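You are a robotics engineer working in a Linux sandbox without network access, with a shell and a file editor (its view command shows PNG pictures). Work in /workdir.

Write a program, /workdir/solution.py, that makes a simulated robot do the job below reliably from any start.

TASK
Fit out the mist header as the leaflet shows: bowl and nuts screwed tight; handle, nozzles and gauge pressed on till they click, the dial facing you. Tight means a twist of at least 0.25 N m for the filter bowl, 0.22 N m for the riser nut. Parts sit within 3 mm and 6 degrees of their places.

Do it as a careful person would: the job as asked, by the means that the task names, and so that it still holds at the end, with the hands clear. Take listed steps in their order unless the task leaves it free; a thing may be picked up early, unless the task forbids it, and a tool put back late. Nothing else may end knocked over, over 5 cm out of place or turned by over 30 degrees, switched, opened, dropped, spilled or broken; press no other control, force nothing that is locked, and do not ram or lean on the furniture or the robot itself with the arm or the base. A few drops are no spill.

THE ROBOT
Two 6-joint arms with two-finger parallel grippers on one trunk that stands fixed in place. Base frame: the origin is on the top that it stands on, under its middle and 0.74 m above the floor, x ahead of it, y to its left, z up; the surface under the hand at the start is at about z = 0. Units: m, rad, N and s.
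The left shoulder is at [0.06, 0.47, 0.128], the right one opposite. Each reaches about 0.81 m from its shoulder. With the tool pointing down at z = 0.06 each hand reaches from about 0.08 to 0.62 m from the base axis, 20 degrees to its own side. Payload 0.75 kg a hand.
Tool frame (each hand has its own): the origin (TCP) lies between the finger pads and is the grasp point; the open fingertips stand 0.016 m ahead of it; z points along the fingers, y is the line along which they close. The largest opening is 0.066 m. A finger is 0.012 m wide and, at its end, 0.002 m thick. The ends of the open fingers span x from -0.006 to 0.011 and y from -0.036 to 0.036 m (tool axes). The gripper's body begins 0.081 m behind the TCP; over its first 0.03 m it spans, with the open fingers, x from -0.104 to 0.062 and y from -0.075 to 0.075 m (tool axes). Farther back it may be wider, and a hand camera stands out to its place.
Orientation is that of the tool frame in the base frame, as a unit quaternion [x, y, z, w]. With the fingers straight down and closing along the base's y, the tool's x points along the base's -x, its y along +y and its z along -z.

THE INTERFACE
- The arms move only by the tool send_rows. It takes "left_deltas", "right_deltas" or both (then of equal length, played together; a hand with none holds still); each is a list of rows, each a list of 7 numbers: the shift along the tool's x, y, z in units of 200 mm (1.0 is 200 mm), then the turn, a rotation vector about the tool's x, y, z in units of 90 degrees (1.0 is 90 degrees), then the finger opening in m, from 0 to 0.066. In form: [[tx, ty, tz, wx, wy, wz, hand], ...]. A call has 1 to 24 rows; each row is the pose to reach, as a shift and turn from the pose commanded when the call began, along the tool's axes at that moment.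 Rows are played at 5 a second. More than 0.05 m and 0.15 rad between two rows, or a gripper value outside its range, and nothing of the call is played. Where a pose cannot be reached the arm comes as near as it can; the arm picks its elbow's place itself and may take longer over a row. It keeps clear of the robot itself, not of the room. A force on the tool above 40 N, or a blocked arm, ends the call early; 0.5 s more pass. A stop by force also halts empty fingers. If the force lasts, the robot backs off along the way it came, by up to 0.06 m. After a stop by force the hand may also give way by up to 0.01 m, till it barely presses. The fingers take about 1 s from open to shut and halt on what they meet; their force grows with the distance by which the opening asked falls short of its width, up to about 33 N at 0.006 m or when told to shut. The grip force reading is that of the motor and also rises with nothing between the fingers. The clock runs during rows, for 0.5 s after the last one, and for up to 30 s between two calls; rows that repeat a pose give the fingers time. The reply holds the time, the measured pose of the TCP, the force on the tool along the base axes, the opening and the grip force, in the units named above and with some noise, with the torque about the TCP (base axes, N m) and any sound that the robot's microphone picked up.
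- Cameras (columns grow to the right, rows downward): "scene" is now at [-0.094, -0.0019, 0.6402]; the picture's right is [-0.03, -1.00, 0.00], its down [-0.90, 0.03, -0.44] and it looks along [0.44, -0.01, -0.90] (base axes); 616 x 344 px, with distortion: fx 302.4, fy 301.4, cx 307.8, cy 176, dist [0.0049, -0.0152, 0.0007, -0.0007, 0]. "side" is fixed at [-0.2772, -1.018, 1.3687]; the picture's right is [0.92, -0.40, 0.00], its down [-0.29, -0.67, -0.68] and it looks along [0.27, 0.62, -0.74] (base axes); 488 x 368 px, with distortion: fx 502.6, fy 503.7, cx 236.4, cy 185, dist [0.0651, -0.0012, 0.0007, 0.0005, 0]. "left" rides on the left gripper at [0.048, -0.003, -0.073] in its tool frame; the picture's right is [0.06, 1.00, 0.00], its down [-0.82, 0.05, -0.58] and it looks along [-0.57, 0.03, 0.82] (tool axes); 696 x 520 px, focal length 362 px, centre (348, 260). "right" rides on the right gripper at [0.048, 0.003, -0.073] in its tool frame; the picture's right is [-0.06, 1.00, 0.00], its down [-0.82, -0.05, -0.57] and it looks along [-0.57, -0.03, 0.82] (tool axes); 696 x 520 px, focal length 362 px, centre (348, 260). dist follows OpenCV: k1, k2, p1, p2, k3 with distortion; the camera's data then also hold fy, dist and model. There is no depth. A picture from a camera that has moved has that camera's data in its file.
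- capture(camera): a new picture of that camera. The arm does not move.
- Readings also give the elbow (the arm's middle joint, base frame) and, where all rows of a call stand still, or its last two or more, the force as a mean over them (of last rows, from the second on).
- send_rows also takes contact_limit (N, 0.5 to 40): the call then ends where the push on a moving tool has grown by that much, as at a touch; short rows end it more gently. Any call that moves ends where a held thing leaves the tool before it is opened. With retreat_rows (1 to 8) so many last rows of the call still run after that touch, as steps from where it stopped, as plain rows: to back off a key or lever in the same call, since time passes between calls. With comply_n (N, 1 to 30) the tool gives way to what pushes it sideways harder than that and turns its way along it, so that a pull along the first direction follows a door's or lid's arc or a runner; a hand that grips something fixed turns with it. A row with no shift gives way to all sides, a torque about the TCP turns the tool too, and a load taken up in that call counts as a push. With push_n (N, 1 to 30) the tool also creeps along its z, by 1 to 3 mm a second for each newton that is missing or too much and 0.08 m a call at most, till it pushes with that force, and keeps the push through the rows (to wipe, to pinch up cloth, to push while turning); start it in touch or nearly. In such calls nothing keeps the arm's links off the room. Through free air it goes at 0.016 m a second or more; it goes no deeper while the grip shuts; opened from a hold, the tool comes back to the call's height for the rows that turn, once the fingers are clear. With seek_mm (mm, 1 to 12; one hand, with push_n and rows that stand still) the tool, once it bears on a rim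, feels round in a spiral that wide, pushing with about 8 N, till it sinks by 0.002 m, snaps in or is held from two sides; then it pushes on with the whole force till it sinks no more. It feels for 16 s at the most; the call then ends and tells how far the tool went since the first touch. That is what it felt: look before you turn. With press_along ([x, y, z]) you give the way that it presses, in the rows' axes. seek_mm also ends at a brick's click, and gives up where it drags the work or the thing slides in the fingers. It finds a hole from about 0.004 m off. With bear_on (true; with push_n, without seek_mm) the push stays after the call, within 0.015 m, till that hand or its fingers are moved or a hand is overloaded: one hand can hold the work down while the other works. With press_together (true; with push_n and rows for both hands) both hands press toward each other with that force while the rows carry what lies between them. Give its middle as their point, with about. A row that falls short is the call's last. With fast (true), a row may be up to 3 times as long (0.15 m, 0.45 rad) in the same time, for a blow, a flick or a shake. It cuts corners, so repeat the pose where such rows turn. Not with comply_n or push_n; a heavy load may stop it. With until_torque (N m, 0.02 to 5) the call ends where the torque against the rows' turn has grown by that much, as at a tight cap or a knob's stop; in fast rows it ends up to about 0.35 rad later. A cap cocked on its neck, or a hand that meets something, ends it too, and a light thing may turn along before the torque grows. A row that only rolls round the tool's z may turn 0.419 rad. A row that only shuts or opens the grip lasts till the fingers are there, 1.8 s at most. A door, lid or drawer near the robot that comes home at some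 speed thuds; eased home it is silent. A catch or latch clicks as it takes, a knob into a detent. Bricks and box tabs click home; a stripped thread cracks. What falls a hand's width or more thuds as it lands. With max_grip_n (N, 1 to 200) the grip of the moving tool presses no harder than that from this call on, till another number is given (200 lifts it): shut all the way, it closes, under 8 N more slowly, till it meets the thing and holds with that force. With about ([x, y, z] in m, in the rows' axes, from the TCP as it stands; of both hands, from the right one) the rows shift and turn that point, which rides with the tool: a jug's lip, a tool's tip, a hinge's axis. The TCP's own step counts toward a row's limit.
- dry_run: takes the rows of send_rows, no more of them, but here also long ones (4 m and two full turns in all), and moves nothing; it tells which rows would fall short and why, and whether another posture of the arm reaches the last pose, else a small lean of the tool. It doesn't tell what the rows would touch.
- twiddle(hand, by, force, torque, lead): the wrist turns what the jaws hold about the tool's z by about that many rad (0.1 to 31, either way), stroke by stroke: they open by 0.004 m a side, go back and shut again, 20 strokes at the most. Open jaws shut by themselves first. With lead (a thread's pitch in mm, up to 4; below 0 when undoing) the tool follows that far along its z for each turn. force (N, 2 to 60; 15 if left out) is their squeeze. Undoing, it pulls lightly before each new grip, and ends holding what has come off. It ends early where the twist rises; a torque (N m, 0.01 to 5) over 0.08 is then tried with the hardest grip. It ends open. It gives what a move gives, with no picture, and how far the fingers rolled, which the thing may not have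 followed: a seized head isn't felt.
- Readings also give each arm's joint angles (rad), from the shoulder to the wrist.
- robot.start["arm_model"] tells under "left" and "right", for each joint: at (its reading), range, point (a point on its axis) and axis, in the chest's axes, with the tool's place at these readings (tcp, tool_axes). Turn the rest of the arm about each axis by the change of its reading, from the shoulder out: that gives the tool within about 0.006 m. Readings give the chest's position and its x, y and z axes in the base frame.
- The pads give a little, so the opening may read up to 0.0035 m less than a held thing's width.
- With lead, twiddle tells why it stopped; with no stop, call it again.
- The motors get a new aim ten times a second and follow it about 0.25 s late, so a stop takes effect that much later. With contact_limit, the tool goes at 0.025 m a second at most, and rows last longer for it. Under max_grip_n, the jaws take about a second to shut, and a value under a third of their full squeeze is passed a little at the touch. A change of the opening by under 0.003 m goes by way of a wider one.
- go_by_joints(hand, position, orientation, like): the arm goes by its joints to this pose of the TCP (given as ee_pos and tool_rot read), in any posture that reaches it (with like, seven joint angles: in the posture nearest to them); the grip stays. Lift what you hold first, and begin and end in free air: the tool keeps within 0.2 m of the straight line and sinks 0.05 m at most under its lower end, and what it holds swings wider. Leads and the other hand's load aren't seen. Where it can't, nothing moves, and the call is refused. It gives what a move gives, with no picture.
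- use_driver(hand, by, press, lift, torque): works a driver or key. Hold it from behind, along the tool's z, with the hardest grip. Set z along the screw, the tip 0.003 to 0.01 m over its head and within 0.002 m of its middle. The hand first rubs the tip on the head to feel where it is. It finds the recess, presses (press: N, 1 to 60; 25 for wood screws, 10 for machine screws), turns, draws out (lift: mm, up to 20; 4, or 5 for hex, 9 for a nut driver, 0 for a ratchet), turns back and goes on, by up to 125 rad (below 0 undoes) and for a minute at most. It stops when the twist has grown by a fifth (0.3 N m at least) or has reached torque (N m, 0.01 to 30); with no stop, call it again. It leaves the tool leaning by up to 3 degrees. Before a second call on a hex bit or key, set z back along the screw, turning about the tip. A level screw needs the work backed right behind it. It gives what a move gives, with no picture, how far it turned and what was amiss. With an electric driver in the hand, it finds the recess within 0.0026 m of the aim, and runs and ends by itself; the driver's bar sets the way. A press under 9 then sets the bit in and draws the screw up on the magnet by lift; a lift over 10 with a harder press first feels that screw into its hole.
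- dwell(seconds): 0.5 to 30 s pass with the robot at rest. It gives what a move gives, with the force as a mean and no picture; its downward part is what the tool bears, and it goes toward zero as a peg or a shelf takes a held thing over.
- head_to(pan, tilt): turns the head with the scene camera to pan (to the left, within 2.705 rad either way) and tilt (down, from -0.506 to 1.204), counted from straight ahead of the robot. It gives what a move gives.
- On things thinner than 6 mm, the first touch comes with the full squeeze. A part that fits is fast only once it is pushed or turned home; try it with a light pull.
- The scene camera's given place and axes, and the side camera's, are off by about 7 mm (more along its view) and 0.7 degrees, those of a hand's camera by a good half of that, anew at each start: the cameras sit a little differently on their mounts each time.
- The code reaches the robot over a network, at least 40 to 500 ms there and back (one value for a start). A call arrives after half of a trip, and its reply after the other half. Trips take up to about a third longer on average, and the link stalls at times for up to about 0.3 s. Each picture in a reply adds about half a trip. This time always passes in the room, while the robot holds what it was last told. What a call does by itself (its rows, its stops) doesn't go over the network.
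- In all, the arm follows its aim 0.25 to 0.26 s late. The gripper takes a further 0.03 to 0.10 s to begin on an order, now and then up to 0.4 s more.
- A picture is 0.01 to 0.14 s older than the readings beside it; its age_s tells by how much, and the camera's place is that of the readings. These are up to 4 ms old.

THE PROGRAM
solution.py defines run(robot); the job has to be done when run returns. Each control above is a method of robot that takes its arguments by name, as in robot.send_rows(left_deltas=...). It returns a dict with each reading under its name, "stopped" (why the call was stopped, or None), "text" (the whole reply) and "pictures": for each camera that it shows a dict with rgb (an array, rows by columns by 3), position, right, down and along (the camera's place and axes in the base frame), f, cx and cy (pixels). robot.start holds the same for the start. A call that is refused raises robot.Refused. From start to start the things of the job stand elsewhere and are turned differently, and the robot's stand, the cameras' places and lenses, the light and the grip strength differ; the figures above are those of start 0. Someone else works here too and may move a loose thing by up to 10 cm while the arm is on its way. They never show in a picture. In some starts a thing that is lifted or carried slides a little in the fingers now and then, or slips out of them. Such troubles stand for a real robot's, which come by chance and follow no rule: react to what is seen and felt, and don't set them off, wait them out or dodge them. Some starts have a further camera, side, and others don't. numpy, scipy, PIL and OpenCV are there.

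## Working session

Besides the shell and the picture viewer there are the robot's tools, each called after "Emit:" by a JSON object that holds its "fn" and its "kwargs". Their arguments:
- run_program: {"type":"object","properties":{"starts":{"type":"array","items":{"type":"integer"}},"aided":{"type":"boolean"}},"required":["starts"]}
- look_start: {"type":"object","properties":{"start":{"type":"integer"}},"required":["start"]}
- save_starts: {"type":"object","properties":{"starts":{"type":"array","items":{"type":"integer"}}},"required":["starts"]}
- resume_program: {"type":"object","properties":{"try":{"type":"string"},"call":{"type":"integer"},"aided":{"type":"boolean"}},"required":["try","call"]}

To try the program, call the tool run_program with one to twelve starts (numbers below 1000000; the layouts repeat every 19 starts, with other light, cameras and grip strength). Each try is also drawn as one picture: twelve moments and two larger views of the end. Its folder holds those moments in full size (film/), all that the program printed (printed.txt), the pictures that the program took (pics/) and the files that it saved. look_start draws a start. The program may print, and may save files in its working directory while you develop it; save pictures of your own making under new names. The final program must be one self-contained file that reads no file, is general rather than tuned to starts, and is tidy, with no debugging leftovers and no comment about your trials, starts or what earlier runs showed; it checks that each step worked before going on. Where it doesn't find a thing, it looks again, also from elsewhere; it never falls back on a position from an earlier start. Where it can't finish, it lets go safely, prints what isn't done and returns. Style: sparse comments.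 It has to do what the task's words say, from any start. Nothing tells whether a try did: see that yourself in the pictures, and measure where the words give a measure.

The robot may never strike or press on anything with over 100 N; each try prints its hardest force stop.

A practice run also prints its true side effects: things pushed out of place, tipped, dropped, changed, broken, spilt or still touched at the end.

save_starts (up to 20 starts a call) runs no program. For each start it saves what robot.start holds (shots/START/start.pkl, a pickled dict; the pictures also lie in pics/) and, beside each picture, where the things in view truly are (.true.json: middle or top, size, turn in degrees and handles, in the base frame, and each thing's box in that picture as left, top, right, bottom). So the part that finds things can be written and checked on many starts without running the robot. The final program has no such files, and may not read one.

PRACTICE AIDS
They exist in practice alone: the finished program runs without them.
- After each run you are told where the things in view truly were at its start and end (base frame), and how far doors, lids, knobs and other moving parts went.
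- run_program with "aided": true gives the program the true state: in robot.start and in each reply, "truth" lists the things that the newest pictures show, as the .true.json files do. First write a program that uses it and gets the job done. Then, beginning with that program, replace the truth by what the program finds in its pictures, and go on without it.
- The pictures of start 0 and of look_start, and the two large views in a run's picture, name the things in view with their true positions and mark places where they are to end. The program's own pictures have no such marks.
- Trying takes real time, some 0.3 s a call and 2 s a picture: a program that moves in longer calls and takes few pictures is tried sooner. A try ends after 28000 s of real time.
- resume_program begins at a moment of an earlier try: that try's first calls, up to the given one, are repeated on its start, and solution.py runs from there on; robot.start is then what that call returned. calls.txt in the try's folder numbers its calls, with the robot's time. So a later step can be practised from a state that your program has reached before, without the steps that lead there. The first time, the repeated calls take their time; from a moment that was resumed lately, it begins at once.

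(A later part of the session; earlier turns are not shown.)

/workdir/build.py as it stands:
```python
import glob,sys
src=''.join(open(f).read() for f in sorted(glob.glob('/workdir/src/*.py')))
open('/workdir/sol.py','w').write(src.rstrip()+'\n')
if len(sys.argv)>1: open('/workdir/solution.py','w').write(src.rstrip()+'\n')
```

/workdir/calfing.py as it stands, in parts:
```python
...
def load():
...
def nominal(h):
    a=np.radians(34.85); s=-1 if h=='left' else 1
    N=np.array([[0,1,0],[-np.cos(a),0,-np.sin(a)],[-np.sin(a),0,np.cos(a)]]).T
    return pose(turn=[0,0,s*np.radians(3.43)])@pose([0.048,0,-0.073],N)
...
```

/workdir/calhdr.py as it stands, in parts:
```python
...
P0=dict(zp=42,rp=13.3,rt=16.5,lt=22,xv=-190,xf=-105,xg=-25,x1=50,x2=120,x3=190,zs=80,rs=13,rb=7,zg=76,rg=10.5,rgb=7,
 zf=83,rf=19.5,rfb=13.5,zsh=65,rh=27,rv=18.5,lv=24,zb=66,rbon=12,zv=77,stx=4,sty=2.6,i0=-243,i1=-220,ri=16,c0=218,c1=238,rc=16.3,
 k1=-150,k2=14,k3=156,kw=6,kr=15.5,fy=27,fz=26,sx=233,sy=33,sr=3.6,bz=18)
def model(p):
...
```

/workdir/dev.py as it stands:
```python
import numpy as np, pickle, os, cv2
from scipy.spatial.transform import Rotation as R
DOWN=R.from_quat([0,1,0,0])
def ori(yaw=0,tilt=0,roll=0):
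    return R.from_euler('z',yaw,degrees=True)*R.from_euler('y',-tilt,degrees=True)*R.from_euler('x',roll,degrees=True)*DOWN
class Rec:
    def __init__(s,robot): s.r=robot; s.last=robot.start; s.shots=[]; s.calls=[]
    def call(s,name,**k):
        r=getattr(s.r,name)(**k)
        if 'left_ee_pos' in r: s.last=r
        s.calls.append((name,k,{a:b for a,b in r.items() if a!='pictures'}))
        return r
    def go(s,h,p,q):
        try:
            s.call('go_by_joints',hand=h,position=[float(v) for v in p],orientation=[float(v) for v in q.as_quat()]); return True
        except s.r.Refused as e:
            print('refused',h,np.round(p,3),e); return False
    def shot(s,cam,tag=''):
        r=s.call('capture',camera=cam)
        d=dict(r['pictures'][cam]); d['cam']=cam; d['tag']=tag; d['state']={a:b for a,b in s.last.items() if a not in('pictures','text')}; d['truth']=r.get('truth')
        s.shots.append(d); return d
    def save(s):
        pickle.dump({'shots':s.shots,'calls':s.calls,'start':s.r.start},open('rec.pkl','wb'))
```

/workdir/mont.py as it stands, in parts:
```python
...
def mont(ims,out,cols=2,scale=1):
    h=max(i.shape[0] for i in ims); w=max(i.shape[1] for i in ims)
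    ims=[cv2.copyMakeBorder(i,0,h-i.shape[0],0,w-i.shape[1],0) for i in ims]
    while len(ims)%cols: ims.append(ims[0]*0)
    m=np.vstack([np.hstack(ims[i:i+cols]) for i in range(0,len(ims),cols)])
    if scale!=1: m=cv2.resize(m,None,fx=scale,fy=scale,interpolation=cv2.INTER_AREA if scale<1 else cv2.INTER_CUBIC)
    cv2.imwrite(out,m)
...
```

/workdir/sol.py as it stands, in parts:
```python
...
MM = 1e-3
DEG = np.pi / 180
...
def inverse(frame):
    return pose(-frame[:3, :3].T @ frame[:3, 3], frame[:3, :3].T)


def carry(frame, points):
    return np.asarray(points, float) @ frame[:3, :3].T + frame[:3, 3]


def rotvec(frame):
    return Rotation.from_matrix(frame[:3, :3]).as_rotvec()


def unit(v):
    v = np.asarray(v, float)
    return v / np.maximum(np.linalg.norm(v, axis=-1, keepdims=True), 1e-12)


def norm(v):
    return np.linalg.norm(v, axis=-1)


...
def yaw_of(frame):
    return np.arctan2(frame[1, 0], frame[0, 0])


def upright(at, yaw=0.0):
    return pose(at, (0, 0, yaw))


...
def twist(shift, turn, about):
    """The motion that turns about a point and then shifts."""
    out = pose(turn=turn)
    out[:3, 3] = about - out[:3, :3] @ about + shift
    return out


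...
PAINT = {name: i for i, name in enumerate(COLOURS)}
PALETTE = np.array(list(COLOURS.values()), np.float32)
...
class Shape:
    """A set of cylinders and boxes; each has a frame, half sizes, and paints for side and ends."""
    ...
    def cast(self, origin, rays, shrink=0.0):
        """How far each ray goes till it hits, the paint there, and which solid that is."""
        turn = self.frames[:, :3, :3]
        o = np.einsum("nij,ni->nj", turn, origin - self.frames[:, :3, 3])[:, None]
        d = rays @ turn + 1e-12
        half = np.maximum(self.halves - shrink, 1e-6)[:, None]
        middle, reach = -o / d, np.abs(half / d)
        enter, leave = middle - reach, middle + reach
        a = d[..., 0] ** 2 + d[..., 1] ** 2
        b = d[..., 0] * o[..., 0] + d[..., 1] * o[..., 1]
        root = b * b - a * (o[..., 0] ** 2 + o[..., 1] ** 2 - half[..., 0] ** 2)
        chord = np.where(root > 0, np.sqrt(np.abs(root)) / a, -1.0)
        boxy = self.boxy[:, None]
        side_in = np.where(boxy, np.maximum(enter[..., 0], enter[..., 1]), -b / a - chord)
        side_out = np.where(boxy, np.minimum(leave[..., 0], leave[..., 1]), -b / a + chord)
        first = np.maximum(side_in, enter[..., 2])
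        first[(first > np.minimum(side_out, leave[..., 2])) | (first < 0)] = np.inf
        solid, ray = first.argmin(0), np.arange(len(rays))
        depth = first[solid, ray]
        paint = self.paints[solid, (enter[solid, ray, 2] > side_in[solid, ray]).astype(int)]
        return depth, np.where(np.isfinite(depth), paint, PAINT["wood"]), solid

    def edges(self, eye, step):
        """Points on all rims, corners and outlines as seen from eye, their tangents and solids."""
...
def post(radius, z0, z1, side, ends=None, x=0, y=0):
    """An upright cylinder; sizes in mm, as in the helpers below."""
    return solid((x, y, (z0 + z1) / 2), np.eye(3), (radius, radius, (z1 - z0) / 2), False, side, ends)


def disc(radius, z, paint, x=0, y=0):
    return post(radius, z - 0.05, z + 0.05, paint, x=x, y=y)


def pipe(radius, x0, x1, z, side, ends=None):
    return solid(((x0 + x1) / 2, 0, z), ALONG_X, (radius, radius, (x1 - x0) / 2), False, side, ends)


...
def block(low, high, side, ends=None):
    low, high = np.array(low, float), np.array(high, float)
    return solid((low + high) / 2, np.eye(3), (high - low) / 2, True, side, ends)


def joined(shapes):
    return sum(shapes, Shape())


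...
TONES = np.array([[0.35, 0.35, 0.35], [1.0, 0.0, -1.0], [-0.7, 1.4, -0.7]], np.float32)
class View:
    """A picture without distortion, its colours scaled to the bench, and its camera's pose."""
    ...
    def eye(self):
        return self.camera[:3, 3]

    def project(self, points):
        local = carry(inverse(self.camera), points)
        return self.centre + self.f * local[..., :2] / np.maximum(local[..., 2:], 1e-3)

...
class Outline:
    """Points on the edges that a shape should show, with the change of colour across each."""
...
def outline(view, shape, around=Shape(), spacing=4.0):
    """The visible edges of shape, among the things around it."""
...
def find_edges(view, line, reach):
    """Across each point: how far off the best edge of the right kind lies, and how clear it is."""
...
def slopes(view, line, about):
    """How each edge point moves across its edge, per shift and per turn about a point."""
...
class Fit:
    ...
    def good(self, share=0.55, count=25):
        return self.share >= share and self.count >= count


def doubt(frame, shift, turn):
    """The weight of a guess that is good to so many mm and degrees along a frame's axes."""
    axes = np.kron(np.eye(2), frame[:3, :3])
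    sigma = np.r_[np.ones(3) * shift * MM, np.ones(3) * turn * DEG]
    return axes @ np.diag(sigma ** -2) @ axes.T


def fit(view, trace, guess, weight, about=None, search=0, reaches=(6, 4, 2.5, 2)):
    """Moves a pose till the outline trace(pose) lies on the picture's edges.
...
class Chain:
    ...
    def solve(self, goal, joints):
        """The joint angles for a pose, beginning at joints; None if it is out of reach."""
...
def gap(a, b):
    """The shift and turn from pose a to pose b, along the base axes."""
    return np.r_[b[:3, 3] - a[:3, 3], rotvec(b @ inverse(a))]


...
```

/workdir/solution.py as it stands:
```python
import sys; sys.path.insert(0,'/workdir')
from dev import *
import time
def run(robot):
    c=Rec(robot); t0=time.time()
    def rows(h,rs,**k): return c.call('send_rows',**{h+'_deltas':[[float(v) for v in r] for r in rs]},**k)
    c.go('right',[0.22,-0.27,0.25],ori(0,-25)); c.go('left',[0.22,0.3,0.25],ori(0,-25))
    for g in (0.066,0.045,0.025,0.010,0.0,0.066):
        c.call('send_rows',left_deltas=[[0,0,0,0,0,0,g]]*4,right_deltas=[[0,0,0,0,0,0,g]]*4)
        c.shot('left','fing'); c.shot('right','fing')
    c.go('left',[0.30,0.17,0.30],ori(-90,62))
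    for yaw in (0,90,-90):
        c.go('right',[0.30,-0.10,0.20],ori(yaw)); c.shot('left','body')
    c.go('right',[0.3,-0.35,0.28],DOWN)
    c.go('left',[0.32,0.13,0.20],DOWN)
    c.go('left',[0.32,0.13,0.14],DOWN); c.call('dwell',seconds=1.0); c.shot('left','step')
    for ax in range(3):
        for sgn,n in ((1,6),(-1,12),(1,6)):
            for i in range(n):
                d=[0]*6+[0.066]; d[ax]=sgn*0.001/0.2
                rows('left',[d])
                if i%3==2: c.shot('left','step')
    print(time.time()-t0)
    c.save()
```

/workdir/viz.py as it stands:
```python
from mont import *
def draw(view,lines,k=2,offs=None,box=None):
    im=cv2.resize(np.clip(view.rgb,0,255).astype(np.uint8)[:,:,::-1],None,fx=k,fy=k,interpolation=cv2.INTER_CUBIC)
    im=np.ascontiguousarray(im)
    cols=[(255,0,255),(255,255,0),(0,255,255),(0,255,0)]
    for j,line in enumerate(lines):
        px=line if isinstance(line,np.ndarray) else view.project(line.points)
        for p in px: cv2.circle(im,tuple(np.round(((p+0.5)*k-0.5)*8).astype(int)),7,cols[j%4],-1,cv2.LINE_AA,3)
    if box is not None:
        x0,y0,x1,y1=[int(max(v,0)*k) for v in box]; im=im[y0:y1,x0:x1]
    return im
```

View /workdir/view/a.png

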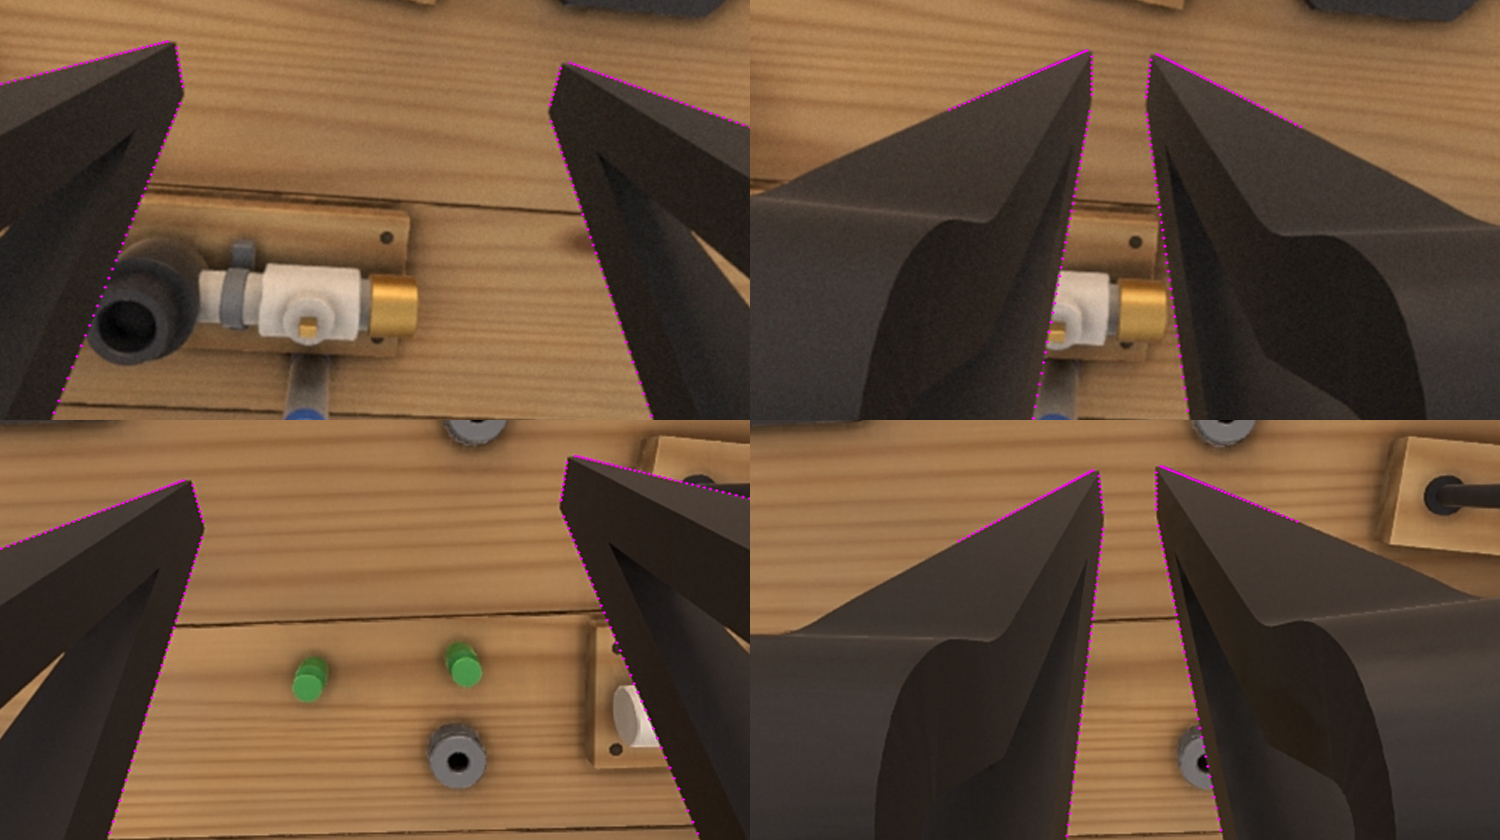

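```bash
cd /workdir; cat > src/g_fingers.py <<'E'
# ---------------------------------------------------------------- the fingers in the hand camera

# Corners of one finger's outline in mm, in tool axes; y counts from its pad.
TIP_NEAR, TIP_FAR = np.array([8.92, 0.18, 16.68]), np.array([-1.13, -0.14, 15.91])
BACK_NEAR, BACK_FAR = np.array([14.74, 15.57, -15.0]), np.array([-19.93, 5.12, -35.0])
FINGER = np.array([TIP_NEAR, (18.4, 25.2, -35), (18.4, 70, -35), (10, 70, -65),
                   (-27.3, 7.2, -55.4), TIP_FAR])


def finger_points(points, opening, side):
    return (points * MM + Y * opening / 2) * (1, side, 1)


def finger_outline(opening):
    points, tangents = [], []
    for side in (1, -1):
        for a, b, run in ((BACK_NEAR, TIP_NEAR, np.linspace(0, 0.95, 40)),
                          (TIP_NEAR, TIP_FAR, np.linspace(0.15, 0.85, 8)),
                          (TIP_FAR, BACK_FAR, np.linspace(0.04, 1, 40))):
            points.append(finger_points(a + run[:, None] * (b - a), opening, side))
            tangents.append(np.tile(unit(b - a) * (side, 1, side), (len(run), 1)))
    change = (PALETTE[PAINT["black"]] - PALETTE[PAINT["wood"]]) @ TONES.T
    points = np.vstack(points)
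    return Outline(points, np.vstack(tangents), np.tile(change, (len(points), 1)))


def hide_fingers(view, tool, opening):
    mask = np.zeros(view.free.shape, np.uint8)
    for side in (1, -1):
        corners = view.project(carry(tool, finger_points(FINGER, opening, side)))
        cv2.fillPoly(mask, [np.round(corners).astype(np.int32)], 1)
    view.free = cv2.dilate(mask, np.ones((7, 7), np.uint8)) == 0


E
cat > src/h_find.py <<'E'
# ---------------------------------------------------------------- finding things

def classes(view, blur=0.8):
    """For each pixel, how well its colour goes with each kind of surface, from 0 to 1."""
    r, g, b = np.moveaxis(cv2.GaussianBlur(view.rgb, (0, 0), blur) + 4, -1, 0)

    def above(value, low, high):
        return np.clip((value - low) / (high - low), 0, 1)

    green, blue = above(g / r, 1.05, 1.3), above(b / r, 1.3, 1.7)
    reddish = above(r / g, 1.6, 1.85)
    plain = above(r / b, 1.6, 1.3) * (1 - green) * (1 - blue)
    return {"green": green, "blue": blue, "plain": plain,
            "red": reddish * above(g / b, 1.5, 1.25), "orange": reddish * above(g / b, 1.3, 1.55),
            "white": plain * above(g, 120, 150), "dark": above(r, 95, 70) * (1 - green),
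            "wood": above(r / b, 1.4, 1.7) * (1 - reddish) * above(r, 55, 80)}


def spot_header(view):
    """The header's rough pose: a white bar on wood, with the dark filter head near one end."""
    cell, low, count = 3 * MM, np.array([-0.15, -0.7]), (300, 466)
    grid = np.stack(np.meshgrid(*map(np.arange, count), indexing="ij"), -1) * cell + low
    pixels = view.project(np.dstack([grid, np.full(count, 50 * MM)])).astype(np.float32)
    kinds = classes(view)
    flat = {k: cv2.remap(kinds[k], pixels, None, cv2.INTER_LINEAR) for k in ("white", "dark", "wood")}
    run = np.arange(-90, 91) * cell
    u, v = np.meshgrid(run, run, indexing="ij")
    best = (-1.0, None)
    for yaw in np.arange(-125, -54, 2.5) * DEG:
        x, y = (u * np.cos(yaw) + v * np.sin(yaw)) / MM, (v * np.cos(yaw) - u * np.sin(yaw)) / MM
        head = np.hypot(x - FILTER_X, y)
        areas = {"white": (np.abs(x - 10) < 222) & (np.abs(y) < 9) & (head > 34), "dark": head < 20,
                 "wood": (np.abs(x) < 262) & (np.abs(y) < 45) & (head > 45) & ((np.abs(y) > 30) | (x > 248))}
        worth = sum(cv2.filter2D(flat[k], -1, (area / area.sum()).astype(np.float32),
                                 borderType=cv2.BORDER_CONSTANT) for k, area in areas.items())
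        at = np.unravel_index(worth.argmax(), count)
        if worth[at] > best[0]:
            best = (worth[at], upright(np.r_[grid[at], 0], yaw))
    return best[1]


E
cat > src/c_parts.py <<'E'
FILTER_X=-105
E
python3 build.py; cat > hdrviews.py <<'E'
import pickle,time
from sol import *
from viz import *
from calhdr import model,P0
from calfing import nominal
np.set_printoptions(linewidth=200,suppress=True,precision=1)
def mount(pic,h,g):
    v=View(pic); v.camera=nominal(h)
    f=fit(v,finger_outline(g).at,np.eye(4),doubt(np.eye(4),4,0.4),about=v.eye,search=36,reaches=(10,6,4,2.5,2))
    return inverse(f.frame)@v.camera,f
def handview(pic,h,g,M):
    v=View(pic); v.tool=v.camera@inverse(M); hide_fingers(v,v.tool,g); return v
if __name__=='__main__':
    HD=model(P0); out=[]; Hs={}
    for s in range(19):
        d=pickle.load(open(f'shots/{s}/start.pkl','rb')); v=View(d['pictures']['scene']); t=time.time()
        H=spot_header(v); f=fit(v,lambda T:outline(v,HD.at(T),spacing=2),H,doubt(H,(15,15,1),(.3,.3,3)),search=8,reaches=(3,2,2)); H=f.frame; Hs[s]=H
        o=f'{s} {H[:3,3]/MM} {yaw_of(H)/DEG:.1f} {f.share:.2f} '
        for h in ('left','right'):
            M,ff=mount(d['pictures'][h],h,0.066); w=handview(d['pictures'][h],h,.066,M)
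            g=fit(w,lambda T:outline(w,HD.at(T)),H,doubt(w.tool,15,4),about=w.eye,search=50,reaches=(12,8,6,4,2.5,2))
            o+=f'| {ff.share:.2f} {g.share:.2f} {g.count} {rotvec(g.frame@inverse(H))/DEG}'
            if g.good(.5,150): out.append((d['pictures'][h],h,.066,M,g.frame))
        print(o,round(time.time()-t,1))
    S=pickle.load(open('runs/003_start0/rec.pkl','rb'))['shots']; ids,x=pickle.load(open('ba0.pkl','rb')); H=upright((x[0],x[1],0),x[2])
    for n,i in enumerate(ids):
        h=S[i]['cam']; M,_=mount(S[i],h,.066); w=handview(S[i],h,.066,M); c=x[16+6*n:22+6*n]
        out.append((S[i],h,.066,M,inverse(twist(c[:3],c[3:],w.eye))@H))
    pickle.dump(out,open('hdrviews.pkl','wb')); pickle.dump(Hs,open('Hs.pkl','wb')); print(len(out))
E
python3 hdrviews.py
```

```text
0 [329.7  94.5  -0.6] -88.4 0.63 | 0.89 0.63 364 [-1.4 -2.  -4. ]| 0.98 0.64 253 [-0.1 -2.1 -2.5] 1.2
1 [344.5  94.7  -0.8] -88.7 0.74 | 0.86 0.62 273 [ 1.7 -3.3  3.9]| 0.99 0.65 325 [0.4 2.3 1. ] 1.1
2 [387.9   6.7   1.4] -90.9 0.70 | 0.97 0.66 394 [-0.4 -3.9  1.9]| 0.94 0.71 196 [-2.8 -1.6  1.7] 1.2
3 [435.7 148.8   0.6] -89.3 0.74 | 0.95 0.63 258 [ 0.4 -2.8 -4.5]| 0.98 0.74 178 [ 0.2 -3.6  0.3] 1.1
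4 [339.3  95.2   0.2] -90.4 0.82 | 0.78 0.58 335 [-2.5 -3.8 -1. ]| 0.66 0.66 244 [ 1.9 -2.   2.2] 1.1
5 [392.7 -43.5  -0.9] -90.0 0.82 | 0.68 0.71 214 [-0.2 -2.7 -0.4]| 0.96 0.69 280 [-0.9 -0.7 -1.8] 1.0
6 [292.2  34.7  -0.7] -89.9 0.77 | 0.69 0.63 364 [ 1.8 -3.   0.1]| 0.98 0.69 73 [4.8 5.8 1. ] 1.0
7 [285.  103.8  -0.6] -89.0 0.57 | 0.99 0.63 393 [ 1.6  0.9 -0.6]| 1.00 0.62 135 [ 1.2 -4.   0.8] 1.1
8 [344.2  60.3  -0.7] -90.6 0.85 | 0.90 0.60 391 [ 1.8 -1.5 -2. ]| 0.89 0.67 289 [-4.4 -3.9  1.8] 1.1
9 [438.1  -5.7  -0.7] -90.8 0.82 | 0.93 0.77 241 [-2.1 -1.1 -0.6]| 0.44 0.76 171 [ 1.8 -1.1  0.5] 1.1
10 [385.7  53.    0.4] -90.4 0.82 | 0.96 0.62 292 [-0.9 -0.7  0.5]| 0.90 0.67 319 [-1.3  1.6  2. ] 1.3
11 [449.4 145.2   1.1] -89.7 0.68 | 0.96 0.65 253 [-3.3 -1.4 -1.1]| 0.99 0.75 164 [ 1.5 -2.5  0.3] 1.1
12 [395.7 -57.   -0.5] -89.2 0.85 | 0.95 0.70 365 [ 0.3 -0.9  0.8]| 0.94 0.60 237 [-1.4 -2.8 -1. ] 1.1
13 [392.1 142.5   0.4] -89.0 0.80 | 0.90 0.57 275 [ 1.9 -4.5 -1.8]| 0.94 0.66 263 [-2.8 -3.1 -1.4] 1.2
14 [428.7   5.5  -0.1] -90.8 0.84 | 0.94 0.71 195 [ 2.5 -4.3  4.7]| 1.00 0.74 227 [ 0.7 -3.6  0.3] 1.1
15 [330.4  -7.3  -1.1] -89.3 0.79 | 0.94 0.62 417 [ 1.8  1.1 -0.7]| 0.83 0.72 278 [-1.9 -0.5  1.2] 1.2
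16 [395.6  48.9   0. ] -90.2 0.78 | 0.96 0.63 374 [-1.   1.5  2.6]| 0.97 0.66 293 [ 1.5  1.1 -0.5] 1.2
17 [284.4 101.5  -0.9] -90.5 0.77 | 1.00 0.61 198 [ 0.4 -0.1 -2.5]| 0.64 0.66 334 [-0.  -0.9  2.7] 1.1
18 [386.5  52.1   0.4] -90.1 0.81 | 0.97 0.69 227 [-2.3  0.7  1. ]| 0.90 0.63 255 [6.3 2.5 0.4] 1.1
46
```

```bash
cd /workdir; cat > bundle.py <<'E'
from sol import *
from scipy.spatial import cKDTree
def bundle(model,P,fixed,views,frames,around=None,reaches=(6,4,2.5,2,2),psig=3.0,spacing=4.0,posew=None):
    names=[k for k in P if k not in fixed]; P=dict(P); Pin=dict(P); frames=list(frames); m=len(names); f0=list(frames)
    for reach in reaches:
        base=model(P); pert=[model({**P,k:P[k]+0.1}) for k in names]; rows=[]
        for i,(v,T) in enumerate(zip(views,frames)):
            sh=base.at(T); L=outline(v,sh,around[i] if around else Shape(),spacing=spacing)
            step=spacing*norm(sh.frames[:,:3,3]-v.eye).min()/v.f; p,t,so=sh.edges(v.eye,step); so=so[cKDTree(np.hstack([p,t*1e-3])).query(np.hstack([L.points,L.tangents*1e-3]))[1]]
            loc=np.einsum('nij,ni->nj',sh.frames[so,:3,:3],L.points-sh.frames[so,:3,3])/sh.halves[so]
            o,w=find_edges(v,L,reach); J=slopes(v,L,L.points.mean(0)); K=[]
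            for q in pert:
                q=q.at(T); d=np.einsum('nij,nj->ni',q.frames[so,:3,:3],loc*q.halves[so])+q.frames[so,:3,3]-L.points; K.append((J[:,:3]*d).sum(1)/0.1)
            rows.append((o,w,J,np.array(K).T,L.points.mean(0)))
        dp=np.zeros(m); dx=np.zeros((len(views),6)); sc=0.25*reach+0.2
        for soft in (3,2,1.5,1,1,1):
            N=m+6*len(views); A=np.zeros((N,N)); b=np.zeros(N)
            A[:m,:m]+=np.eye(m)/psig**2; b[:m]+=np.array([Pin[k]-P[k] for k in names])/psig**2
            for i,(o,w,J,K,c) in enumerate(rows):
                r=o-J@dx[i]-K@dp; ww=w/(1+(r/(soft*sc))**2)**2; M=np.hstack([K,J]); idx=np.r_[:m,m+6*i:m+6*i+6]
                A[np.ix_(idx,idx)]+=M.T@(M*ww[:,None]); b[idx]+=M.T@(ww*o)
                W=posew[i] if posew else doubt(np.eye(4),5,3)
                A[np.ix_(idx[m:],idx[m:])]+=W
                if posew: b[idx[m:]]-=W@np.r_[carry(frames[i]@inverse(f0[i]),c)-c,rotvec(frames[i]@inverse(f0[i]))]
            x=np.linalg.solve(A,b); dp=x[:m]; dx=x[m:].reshape(-1,6)
        for k,d in zip(names,dp): P[k]+=d
        frames=[twist(d[:3],d[3:],r[4])@T for d,r,T in zip(dx,rows,frames)]
        r=np.concatenate([(o-J@dx[i]-K@dp)[w>0.25] for i,(o,w,J,K,c) in enumerate(rows)]); n=sum(len(r_[0]) for r_ in rows)
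    print('median',np.median(np.abs(r)),'share',(np.abs(r)<1.2).sum()/n)
    sd=np.sqrt(np.diag(np.linalg.inv(A))[:m])
    print(' '.join(f'{k}={P[k]:.2f}'+('' if s<0.15 else f'(±{s:.1f})') for k,s in zip(names,sd)))
    return P,frames
E
cat > calhdr2.py <<'E'
from hdrviews import *
from bundle import bundle
P0=dict(zp=42,rp=13.3,rt=16.5,lt=22,xv=-190,xf=-105,xg=-25,x1=50,x2=120,x3=190,zs=80,rs=12.7,rst=11.3,zsc=78,rb=7,zg=76,rg=10.5,rgt=10,
 zf=83,rf=20,rft=19,rfb=13.5,zsh=65,rh=27.5,rv=18.5,lv=24,zb=66,rbon=12,zv=77,stx=4,sty=2.6,i0=-248,i1=-220,ri=16,c0=218,c1=238,rc=16.3,
 k1=-150,k2=12.5,k3=155,kw=5.5,fw=5,kr=15.5,fy=26,fz=26,sx=233,sy=33,sr=3.8,bz=18,zsw=18.3,zg0=42,bx=245,by=45)
def model(p):
    p=type('P',(),p); z=p.zp
    s=[block((-p.bx,-p.by,0),(p.bx,p.by,p.bz),'wood'),pipe(p.rp,p.i1,p.c0+2,z,'white'),pipe(p.ri,p.i0,p.i1,z,'brass'),pipe(p.rc,p.c0,p.c1,z,'white'),
       pipe(p.rv,p.xv-p.lv,p.xv+p.lv,z,'white'),post(p.rbon,z,p.zb,'white',x=p.xv),block((p.xv-p.stx,-p.sty,p.zb),(p.xv+p.stx,p.sty,p.zv),'brass'),
       post(p.rh,z-2,p.zsh,'black',x=p.xf),post(p.rh-1,p.bz,z-2,'any',x=p.xf),post(p.rf,p.zsh,p.zf-2,'black',x=p.xf),post(p.rft,p.zsh,p.zf,'black',x=p.xf),disc(p.rfb,p.zf,'hole',x=p.xf),
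       post(p.rg,z,p.zg-1,'brass',x=p.xg),post(p.rgt,z,p.zg,'brass',x=p.xg),pipe(p.rt,p.xg-p.lt,p.xg+p.lt,z,'white')]
    for x in (p.x1,p.x2,p.x3): s+=[pipe(p.rt,x-p.lt,x+p.lt,z,'white'),post(p.rs,z,p.zsc,'white',x=x),post(p.rst,z,p.zs,'white',x=x),disc(p.rb,p.zs,'bore',x=x)]
    for x in (p.k1,p.k2,p.k3): s+=[pipe(p.kr,x-p.kw,x+p.kw,z,'grey'),pipe(p.rp+.15,x-p.kw-.05,x+p.kw+.05,z,'grey'),block((x-p.fw,-p.fy,p.bz),(x+p.fw,p.fy,p.fz),'slate')]
    for a in (-1,1):
        for b in (-1,1): s.append(disc(p.sr,p.zsw,'screw',x=a*p.sx,y=b*p.sy))
    return joined(s)
if __name__=='__main__':
    D=pickle.load(open('hdrviews.pkl','rb')); V=[handview(*d[:4]) for d in D]
    P,F=bundle(model,P0,('xv','x3','zsw','zg0','bx','by','bz'),V,[d[4] for d in D])
    pickle.dump((P,F),open('hdr.pkl','wb'))
    mont([draw(V[i],[outline(V[i],model(P).at(F[i]))],1.5,box=(0,70,696,300))[::-1,::-1] for i in (-10,-8,-7,-3)],'view/a.png',2)
E
time python3 calhdr2.py
```

```text
median 0.1924874885781537 share 0.8550836056121468
zp=41.95 rp=13.76 rt=16.73 lt=20.12 xf=-105.06 xg=-25.08 x1=49.91 x2=119.93 zs=79.55 rs=12.08 rst=11.46 zsc=76.33(±0.4) rb=6.38 zg=75.47(±0.2) rg=10.50(±3.0) rgt=10.81 zf=81.39 rf=20.23 rft=19.76 rfb=13.37 zsh=63.74(±0.2) rh=27.64 rv=19.23 lv=25.21 zb=66.45(±0.2) rbon=12.74 zv=78.52(±0.3) stx=3.94 sty=2.80 i0=-247.55 i1=-222.05 ri=16.14 c0=216.78 c1=237.82 rc=16.64 k1=-149.06 k2=11.97 k3=154.98 kw=5.78 fw=5.11 kr=15.22 fy=25.37 fz=29.41(±0.2) sx=232.17 sy=32.09 sr=3.95
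real	0m10.519s
user	0m9.516s
sys	0m2.033s
```

View /workdir/view/a.png

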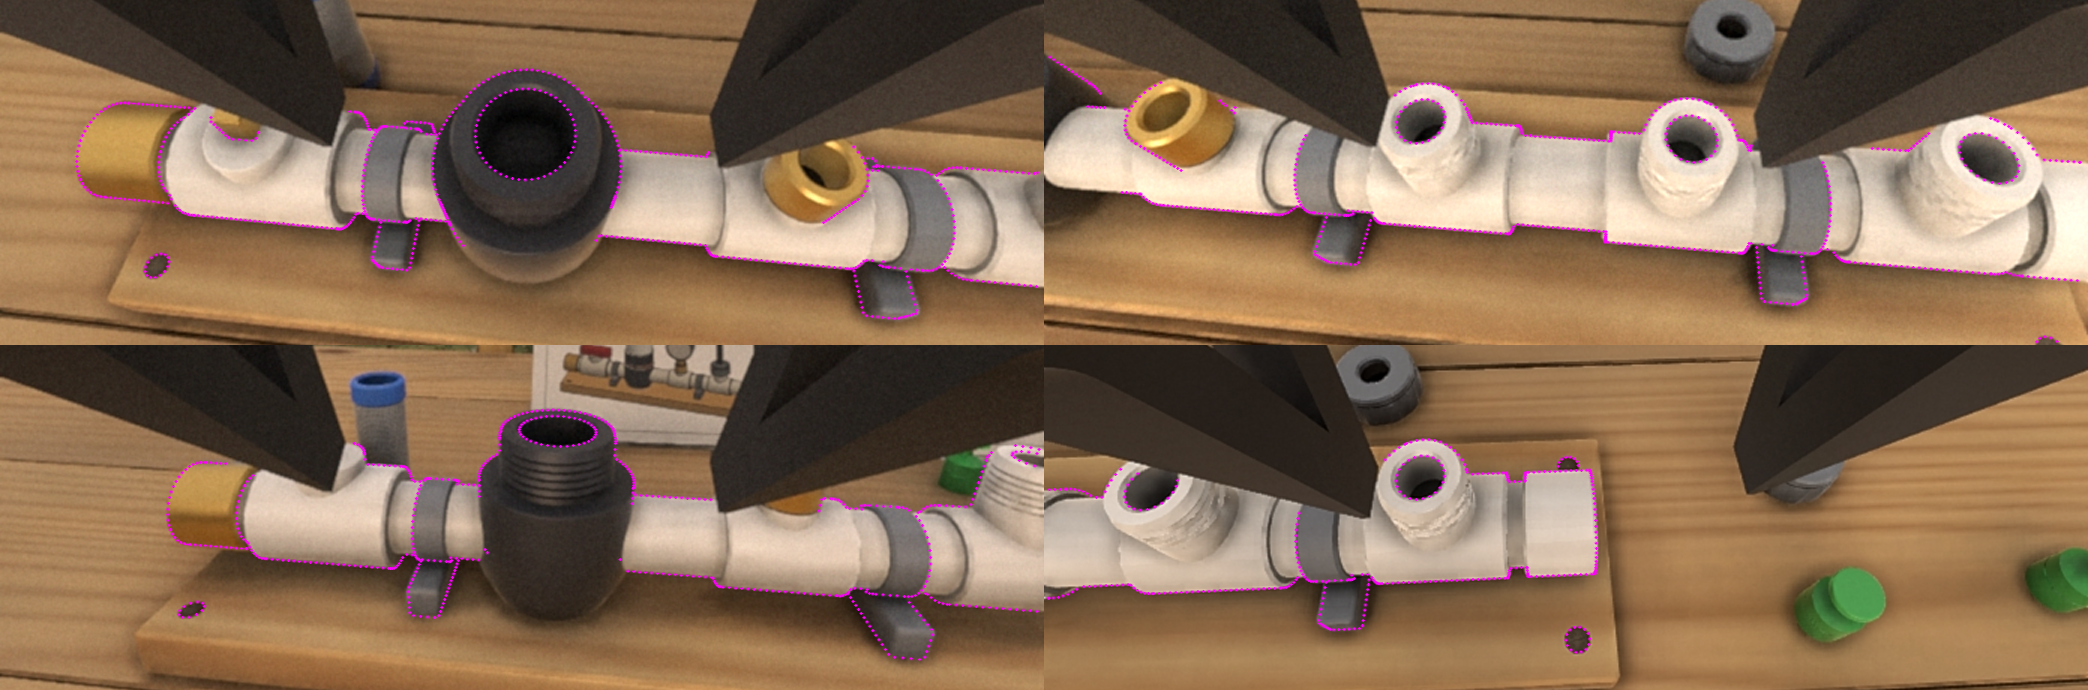

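```bash
cd /workdir; cat > src/c_parts.py <<'E'
# ---------------------------------------------------------------- the header and its parts

# The header's frame: origin on the bench under its middle, x along the pipe, y away from the robot.
VALVE_X, FILTER_X, GAUGE_X, STUB_XS, PIPE_Z = -190, -105, -25, (50, 120, 190), 42


def header_shape():
    solids = [
        block((-245, -45, 0), (245, 45, 18), "wood"), pipe(13.75, -222, 219, PIPE_Z, "white"),
        pipe(16.15, -247.5, -222, PIPE_Z, "brass"), pipe(16.65, 216.8, 237.8, PIPE_Z, "white"),
        pipe(19.2, VALVE_X - 25.2, VALVE_X + 25.2, PIPE_Z, "white"),
        post(12.75, PIPE_Z, 66.4, "white", x=VALVE_X),
        block((VALVE_X - 4, -2.8, 66.4), (VALVE_X + 4, 2.8, 78.5), "brass"),
        post(26.6, 18, 40, "any", x=FILTER_X), post(27.65, 40, 63.7, "black", x=FILTER_X),
        post(20.2, 63.7, 79.4, "black", x=FILTER_X), post(19.75, 63.7, 81.4, "black", x=FILTER_X),
        disc(13.4, 81.4, "hole", x=FILTER_X), post(10.8, PIPE_Z, 75.5, "brass", x=GAUGE_X)]
    solids += [pipe(16.7, x - 20.1, x + 20.1, PIPE_Z, "white") for x in (GAUGE_X, *STUB_XS)]
    for x in STUB_XS:
        solids += [post(12.1, PIPE_Z, 76.3, "white", x=x), post(11.45, PIPE_Z, 79.55, "white", x=x),
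                   disc(6.4, 79.55, "bore", x=x)]
    for x in (-149, 12, 155):
        solids += [pipe(15.2, x - 5.8, x + 5.8, PIPE_Z, "grey"),
                   block((x - 5.1, -25.4, 18), (x + 5.1, 25.4, 29.4), "slate")]
    solids += [disc(3.95, 18.3, "screw", x, y) for x in (-232.1, 232.1) for y in (-32.1, 32.1)]
    return joined(solids)


HEADER = header_shape()


E
python3 build.py; cat > kin1.py <<'E'
from hdrviews import *
H=upright((0.34,0.10,0),-np.pi/2)
np.set_printoptions(linewidth=200,suppress=True,precision=1)
def truecam(w):
    g=fit(w,lambda T:outline(w,HEADER.at(T)),H,doubt(w.tool,15,4),about=w.eye,search=50,reaches=(12,8,6,4,2.5,2,2))
    return H@inverse(g.frame),g
if __name__=='__main__':
  for st in (0,19,38):
    S=pickle.load(open(f'runs/004_start{st}/rec.pkl','rb'))['shots']; M,_=mount(S[0],'left',.066)
    E=[]
    for s in S:
        if s['tag']!='step': continue
        w=handview(s,'left',.066,M); C,g=truecam(w); read=w.camera@inverse(nominal('left'))
        E.append(np.r_[gap(read,C@w.tool)/np.r_[[MM]*3,[DEG]*3],read[:3,3]/MM])
    E=np.array(E); print(st,E[:,:6].mean(0),np.round(E[:,:6].std(0),2))
    if st==19:
        for k in range(6): print(E[:,k])
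        for k in range(3): print(E[:,6+k]-E[0,6+k])
E
python3 kin1.py
```

```text
0 [0.2 4.8 0.8 0.5 1.4 2.3] [0.1 0.1 0.1 0.  0.  0. ]
19 [-0.4  2.5  0.7  0.5  1.3  2.3] [0.1 0.1 0.1 0.  0.1 0. ]
[-0.3 -0.3 -0.3 -0.3 -0.4 -0.4 -0.3 -0.3 -0.6 -0.6 -0.4 -0.5 -0.5 -0.3 -0.3 -0.3 -0.6 -0.3 -0.3 -0.3 -0.5 -0.6 -0.4 -0.7 -0.6]
[2.5 2.4 2.4 2.4 2.4 2.4 2.4 2.4 2.5 2.7 2.4 2.4 2.4 2.5 2.6 2.4 2.4 2.5 2.5 2.4 2.5 2.4 2.4 2.7 2.4]
[0.8 0.6 0.4 0.4 0.5 0.7 0.9 0.9 0.5 0.5 0.7 0.7 0.7 0.7 0.6 0.6 0.7 0.8 0.8 0.5 0.6 0.7 0.6 0.5 0.9]
[0.5 0.5 0.5 0.5 0.5 0.5 0.6 0.6 0.6 0.5 0.5 0.5 0.5 0.5 0.5 0.6 0.6 0.6 0.6 0.6 0.5 0.5 0.5 0.5 0.6]
[1.3 1.4 1.3 1.3 1.3 1.3 1.3 1.3 1.3 1.3 1.3 1.3 1.3 1.4 1.3 1.4 1.4 1.4 1.3 1.4 1.3 1.3 1.3 1.2 1.3]
[2.3 2.3 2.3 2.3 2.3 2.2 2.3 2.3 2.3 2.3 2.3 2.3 2.3 2.2 2.3 2.3 2.3 2.3 2.3 2.3 2.3 2.3 2.3 2.2 2.3]
[ 0.  -2.2 -5.1 -5.4 -5.3 -1.7  0.9  1.3  1.5 -0.6 -2.  -2.2 -1.7 -1.9 -1.2 -1.3 -1.6 -2.  -2.2 -2.6 -3.5 -4.  -3.5 -2.2 -1.2]
[ 0.  -0.2 -0.1  0.   0.2  0.9  0.9  0.6 -0.1  2.2  4.1  4.5  3.8  0.5 -3.1 -3.  -2.2 -1.9 -1.4 -0.6  0.8  1.7  1.  -0.6 -1.6]
[  0.   -2.   -4.2  -4.4  -4.3  -4.1  -5.4  -5.3  -5.   -9.   -9.3  -8.9  -7.2  -4.7  -4.5  -4.3  -6.2  -8.7 -10.8 -10.6 -10.2  -8.8  -5.5  -4.8  -5.2]
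38 [2.3 4.2 0.7 0.5 1.2 2.4] [0.2 0.1 0.1 0.  0.1 0. ]
```

```bash
cd /workdir; cat > solution.py <<'E'
import sys; sys.path.insert(0,'/workdir')
from dev import *
import sol
def run(robot):
    c=Rec(robot); rng=np.random.default_rng(1)
    park={'left':[0.2,0.52,0.3],'right':[0.2,-0.52,0.3]}
    for h in park: c.go(h,park[h],ori(0,-20))
    c.shot('left','fing'); c.shot('right','fing')
    c.call('head_to',pan=0,tilt=1.05)
    s=c.shot('scene','scene'); H=sol.spot_header(sol.View(s)); hx,hy=H[:2,3]
    T=[t for t in s['truth']['things']] if isinstance(s['truth'],dict) else s['truth']
    for h,sg in (('left',1),('right',-1)):
        base=np.array([0.06,0.47*sg]); n=0
        while n<22:
            p=np.array([rng.uniform(0.12,hx+0.1),sg*rng.uniform(-0.1,0.45),rng.uniform(0.16,0.27)])
            d=np.linalg.norm(p[:2]-base)
            if d>0.52 or d<0.2: continue
            tgt=np.array([hx,np.clip(p[1]+rng.uniform(-.2,.2),hy-0.15,hy+0.15)]); v=tgt-p[:2]
            if np.linalg.norm(v)>0.33: continue
            yaw=np.degrees(np.arctan2(v[1],v[0]))+rng.uniform(-10,10)
            if not -150<yaw*sg<100 or (abs(yaw)<50 and p[0]>hx+0.05): continue
            if c.go(h,p,ori(yaw)): n+=1; c.shot(h,'kin')
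        seen={}
        for t in T:
            p=np.array(t['centre']); d=np.linalg.norm(p[:2]-base)
            if t['name'] in('leaflet','seal rest','fittings block') or d>0.53 or d<0.2 or p[0]>hx+0.1 or p[1]*sg<-0.05 or p[0]<0.1: continue
            seen[t['name']]=seen.get(t['name'],0)+1
            if seen[t['name']]>1: continue
            for yaw,back,z in ((-sg*60,0.01,0.135),(-sg*10,0.06,0.135)):
                q=p[:2]-back*np.array([np.cos(np.radians(yaw)),np.sin(np.radians(yaw))])
                if c.go(h,[*q,z+0.01],ori(yaw)): c.shot(h,t['name'])
        c.go(h,park[h],ori(0,-20))
    c.save()
E
```

```text
(no output)
```

Emit:
{"fn": "run_program", "kwargs": {"starts": [4,9,11,14], "aided": true}}

```text
start 4: the program ran to its end; ended at 131 s after 124 calls; force stops 0; side effects: none; picture: runs/005_start4/film.png
truly, at the start (base frame, m): filter seal middle [0.189, 0.367, 0.021], turned -59.0 degrees; filter screen middle [0.39, 0.385, 0.039], turned 94.0 degrees; riser middle [0.183, -0.01, 0.056], turned -80.0 degrees; riser middle [0.19, -0.054, 0.056], turned -80.0 degrees; riser middle [0.198, -0.098, 0.056], turned -80.0 degrees; valve handle middle [0.482, 0.396, 0.01], turned 141.0 degrees; filter bowl middle [0.175, 0.243, 0.043], turned 56.0 degrees; pressure gauge middle [0.406, 0.146, 0.04], turned 63.0 degrees; riser nut middle [0.36, -0.201, 0.01], turned -141.0 degrees; mist nozzle middle [0.256, -0.262, 0.016], turned 84.0 degrees; riser nut middle [0.276, -0.145, 0.01], turned 57.0 degrees; mist nozzle middle [0.401, 0.044, 0.016], turned -59.0 degrees; riser nut middle [0.541, -0.173, 0.01], turned 100.0 degrees; mist nozzle middle [0.333, -0.275, 0.016], turned 114.0 degrees; fittings block middle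 [0.184, -0.019, 0.011], turned -80.0 degrees; leaflet middle [0.586, 0.118, 0.133], turned -92.0 degrees
truly, at the end (base frame, m): filter seal middle [0.189, 0.367, 0.021], turned -59.0 degrees; filter screen middle [0.39, 0.385, 0.039], turned 94.0 degrees; riser middle [0.183, -0.01, 0.056], turned -80.0 degrees; riser middle [0.19, -0.054, 0.056], turned -80.0 degrees; riser middle [0.198, -0.098, 0.056], turned -80.0 degrees; valve handle middle [0.482, 0.396, 0.01], turned 141.0 degrees; filter bowl middle [0.175, 0.243, 0.043], turned 56.0 degrees; pressure gauge middle [0.406, 0.146, 0.04], turned 63.0 degrees; riser nut middle [0.36, -0.201, 0.01], turned -141.0 degrees; mist nozzle middle [0.256, -0.262, 0.016], turned 84.0 degrees; riser nut middle [0.276, -0.145, 0.01], turned 57.0 degrees; mist nozzle middle [0.401, 0.044, 0.016], turned -59.0 degrees; riser nut middle [0.541, -0.173, 0.01], turned 100.0 degrees; mist nozzle middle [0.333, -0.275, 0.016], turned 114.0 degrees; seal rest middle [0.189, 0.367, 0.009], turned -59.0 degrees

start 9: the program ran to its end; ended at 133 s after 129 calls; force stops 0; side effects: none; picture: runs/005_start9/film.png
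truly, at the start (base frame, m): filter seal middle [0.282, 0.226, 0.021], turned -56.0 degrees; filter screen middle [0.164, 0.231, 0.039], turned -144.0 degrees; riser middle [0.335, -0.102, 0.056], turned -87.0 degrees; riser middle [0.338, -0.147, 0.056], turned -87.0 degrees; riser middle [0.34, -0.192, 0.056], turned -87.0 degrees; valve handle middle [0.542, 0.117, 0.01], turned -97.0 degrees; filter bowl middle [0.228, 0.12, 0.043], turned 126.0 degrees; pressure gauge middle [0.146, -0.049, 0.04], turned -45.0 degrees; riser nut middle [0.447, -0.33, 0.01], turned 135.0 degrees; mist nozzle middle [0.425, -0.275, 0.016], turned 92.0 degrees; riser nut middle [0.527, -0.045, 0.01], turned 151.0 degrees; mist nozzle middle [0.16, -0.267, 0.016], turned -116.0 degrees; riser nut middle [0.212, -0.17, 0.01], turned -9.0 degrees; mist nozzle middle [0.387, -0.407, 0.016], turned 167.0 degrees; fittings block middle [0.336, -0.112, 0.011], turned -87.0 degrees; seal rest middle [0.282, 0.226, 0.009], turned -56.0 degrees
truly, at the end (base frame, m): filter seal middle [0.282, 0.226, 0.021], turned -56.0 degrees; filter screen middle [0.164, 0.231, 0.039], turned -144.0 degrees; riser middle [0.335, -0.102, 0.056], turned -87.0 degrees; riser middle [0.338, -0.147, 0.056], turned -87.0 degrees; riser middle [0.34, -0.192, 0.056], turned -87.0 degrees; valve handle middle [0.542, 0.117, 0.01], turned -97.0 degrees; filter bowl middle [0.228, 0.12, 0.043], turned 126.0 degrees; pressure gauge middle [0.146, -0.049, 0.04], turned -45.0 degrees; riser nut middle [0.447, -0.33, 0.01], turned 135.0 degrees; mist nozzle middle [0.425, -0.275, 0.016], turned 92.0 degrees; riser nut middle [0.527, -0.045, 0.01], turned 151.0 degrees; mist nozzle middle [0.16, -0.267,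 0.016], turned -116.0 degrees; riser nut middle [0.212, -0.17, 0.01], turned -9.0 degrees; mist nozzle middle [0.387, -0.407, 0.016], turned 167.0 degrees; seal rest middle [0.282, 0.226, 0.009], turned -56.0 degrees
refused right [ 0.302 -0.015  0.26 ] it found no way there; nothing moved

start 11: the program ran to its end; ended at 144 s after 133 calls; force stops 0; side effects: none; picture: runs/005_start11/film.png
truly, at the start (base frame, m): filter seal middle [0.328, 0.458, 0.021], turned -69.0 degrees; filter screen middle [0.612, 0.478, 0.039], turned 88.0 degrees; riser middle [0.305, 0.045, 0.056], turned -90.0 degrees; riser middle [0.305, 0.0, 0.056], turned -90.0 degrees; riser middle [0.305, -0.045, 0.056], turned -90.0 degrees; valve handle middle [0.44, 0.47, 0.01], turned 160.0 degrees; filter bowl middle [0.308, 0.331, 0.043], turned 2.0 degrees; pressure gauge middle [0.152, 0.081, 0.04], turned 89.0 degrees; riser nut middle [0.46, -0.179, 0.01], turned 37.0 degrees; mist nozzle middle [0.227, -0.169, 0.016], turned 123.0 degrees; riser nut middle [0.222, 0.132, 0.01], turned -72.0 degrees; mist nozzle middle [0.347, -0.121, 0.016], turned 37.0 degrees; riser nut middle [0.379, -0.319, 0.01], turned -110.0 degrees; mist nozzle middle [0.362, 0.0, 0.016], turned -2.0 degrees; fittings block middle [0.305, 0.035, 0.011], turned -90.0 degrees; seal rest middle [0.328, 0.458, 0.009], turned -69.0 degrees
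truly, at the end (base frame, m): filter seal middle [0.328, 0.458, 0.021], turned -69.0 degrees; filter screen middle [0.612, 0.478, 0.039], turned 88.0 degrees; riser middle [0.305, 0.045, 0.056], turned -90.0 degrees; riser middle [0.305, 0.0, 0.056], turned -90.0 degrees; riser middle [0.305, -0.045, 0.056], turned -90.0 degrees; valve handle middle [0.44, 0.47, 0.01], turned 160.0 degrees; filter bowl middle [0.308, 0.331, 0.043], turned 2.0 degrees; pressure gauge middle [0.152, 0.081, 0.04], turned 89.0 degrees; riser nut middle [0.46, -0.179, 0.01], turned 37.0 degrees; mist nozzle middle [0.227, -0.169, 0.016], turned 123.0 degrees; riser nut middle [0.222, 0.132, 0.01], turned -72.0 degrees; mist nozzle middle [0.347, -0.121, 0.016], turned 37.0 degrees; riser nut middle [0.379, -0.319, 0.01], turned -110.0 degrees; mist nozzle middle [0.362, 0.0, 0.016], turned -2.0 degrees; seal rest middle [0.328, 0.458, 0.009], turned -69.0 degrees
refused right [ 0.306 -0.015  0.26 ] it found no way there; nothing moved

start 14: the program ran to its end; ended at 145 s after 133 calls; force stops 0; side effects: none; picture: runs/005_start14/film.png
truly, at the start (base frame, m): filter seal middle [0.227, 0.171, 0.021], turned -103.0 degrees; filter screen middle [0.376, 0.4, 0.039], turned 86.0 degrees; riser middle [0.304, -0.066, 0.056], turned -82.0 degrees; riser middle [0.31, -0.11, 0.056], turned -82.0 degrees; riser middle [0.316, -0.155, 0.056], turned -82.0 degrees; valve handle middle [0.449, 0.281, 0.01], turned -176.0 degrees; filter bowl middle [0.323, 0.09, 0.043], turned -29.0 degrees; pressure gauge middle [0.206, -0.215, 0.04], turned -20.0 degrees; riser nut middle [0.265, -0.403, 0.01], turned -144.0 degrees; mist nozzle middle [0.382,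 -0.113, 0.016], turned 157.0 degrees; riser nut middle [0.144, -0.043, 0.01], turned -107.0 degrees; mist nozzle middle [0.519, -0.007, 0.016], turned -121.0 degrees; riser nut middle [0.105, -0.172, 0.01], turned -101.0 degrees; mist nozzle middle [0.504, -0.406, 0.016], turned 55.0 degrees; fittings block middle [0.305, -0.076, 0.011], turned -82.0 degrees; seal rest middle [0.227, 0.171, 0.009], turned -103.0 degrees
truly, at the end (base frame, m): filter seal middle [0.227, 0.171, 0.021], turned -103.0 degrees; filter screen middle [0.376, 0.4, 0.039], turned 86.0 degrees; riser middle [0.304, -0.066, 0.056], turned -82.0 degrees; riser middle [0.31, -0.11, 0.056], turned -82.0 degrees; riser middle [0.316, -0.155, 0.056], turned -82.0 degrees; valve handle middle [0.449, 0.281, 0.01], turned -176.0 degrees; filter bowl middle [0.323, 0.09, 0.043], turned -29.0 degrees; pressure gauge middle [0.206, -0.215, 0.04], turned -20.0 degrees; riser nut middle [0.265, -0.403, 0.01], turned -144.0 degrees; mist nozzle middle [0.382, -0.113, 0.016], turned 157.0 degrees; riser nut middle [0.144, -0.043, 0.01], turned -107.0 degrees; mist nozzle middle [0.519, -0.007, 0.016], turned -121.0 degrees; riser nut middle [0.105, -0.172, 0.01], turned -101.0 degrees; mist nozzle middle [0.504, -0.406, 0.016], turned 55.0 degrees
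refused right [ 0.298 -0.015  0.26 ] it found no way there; nothing moved
```

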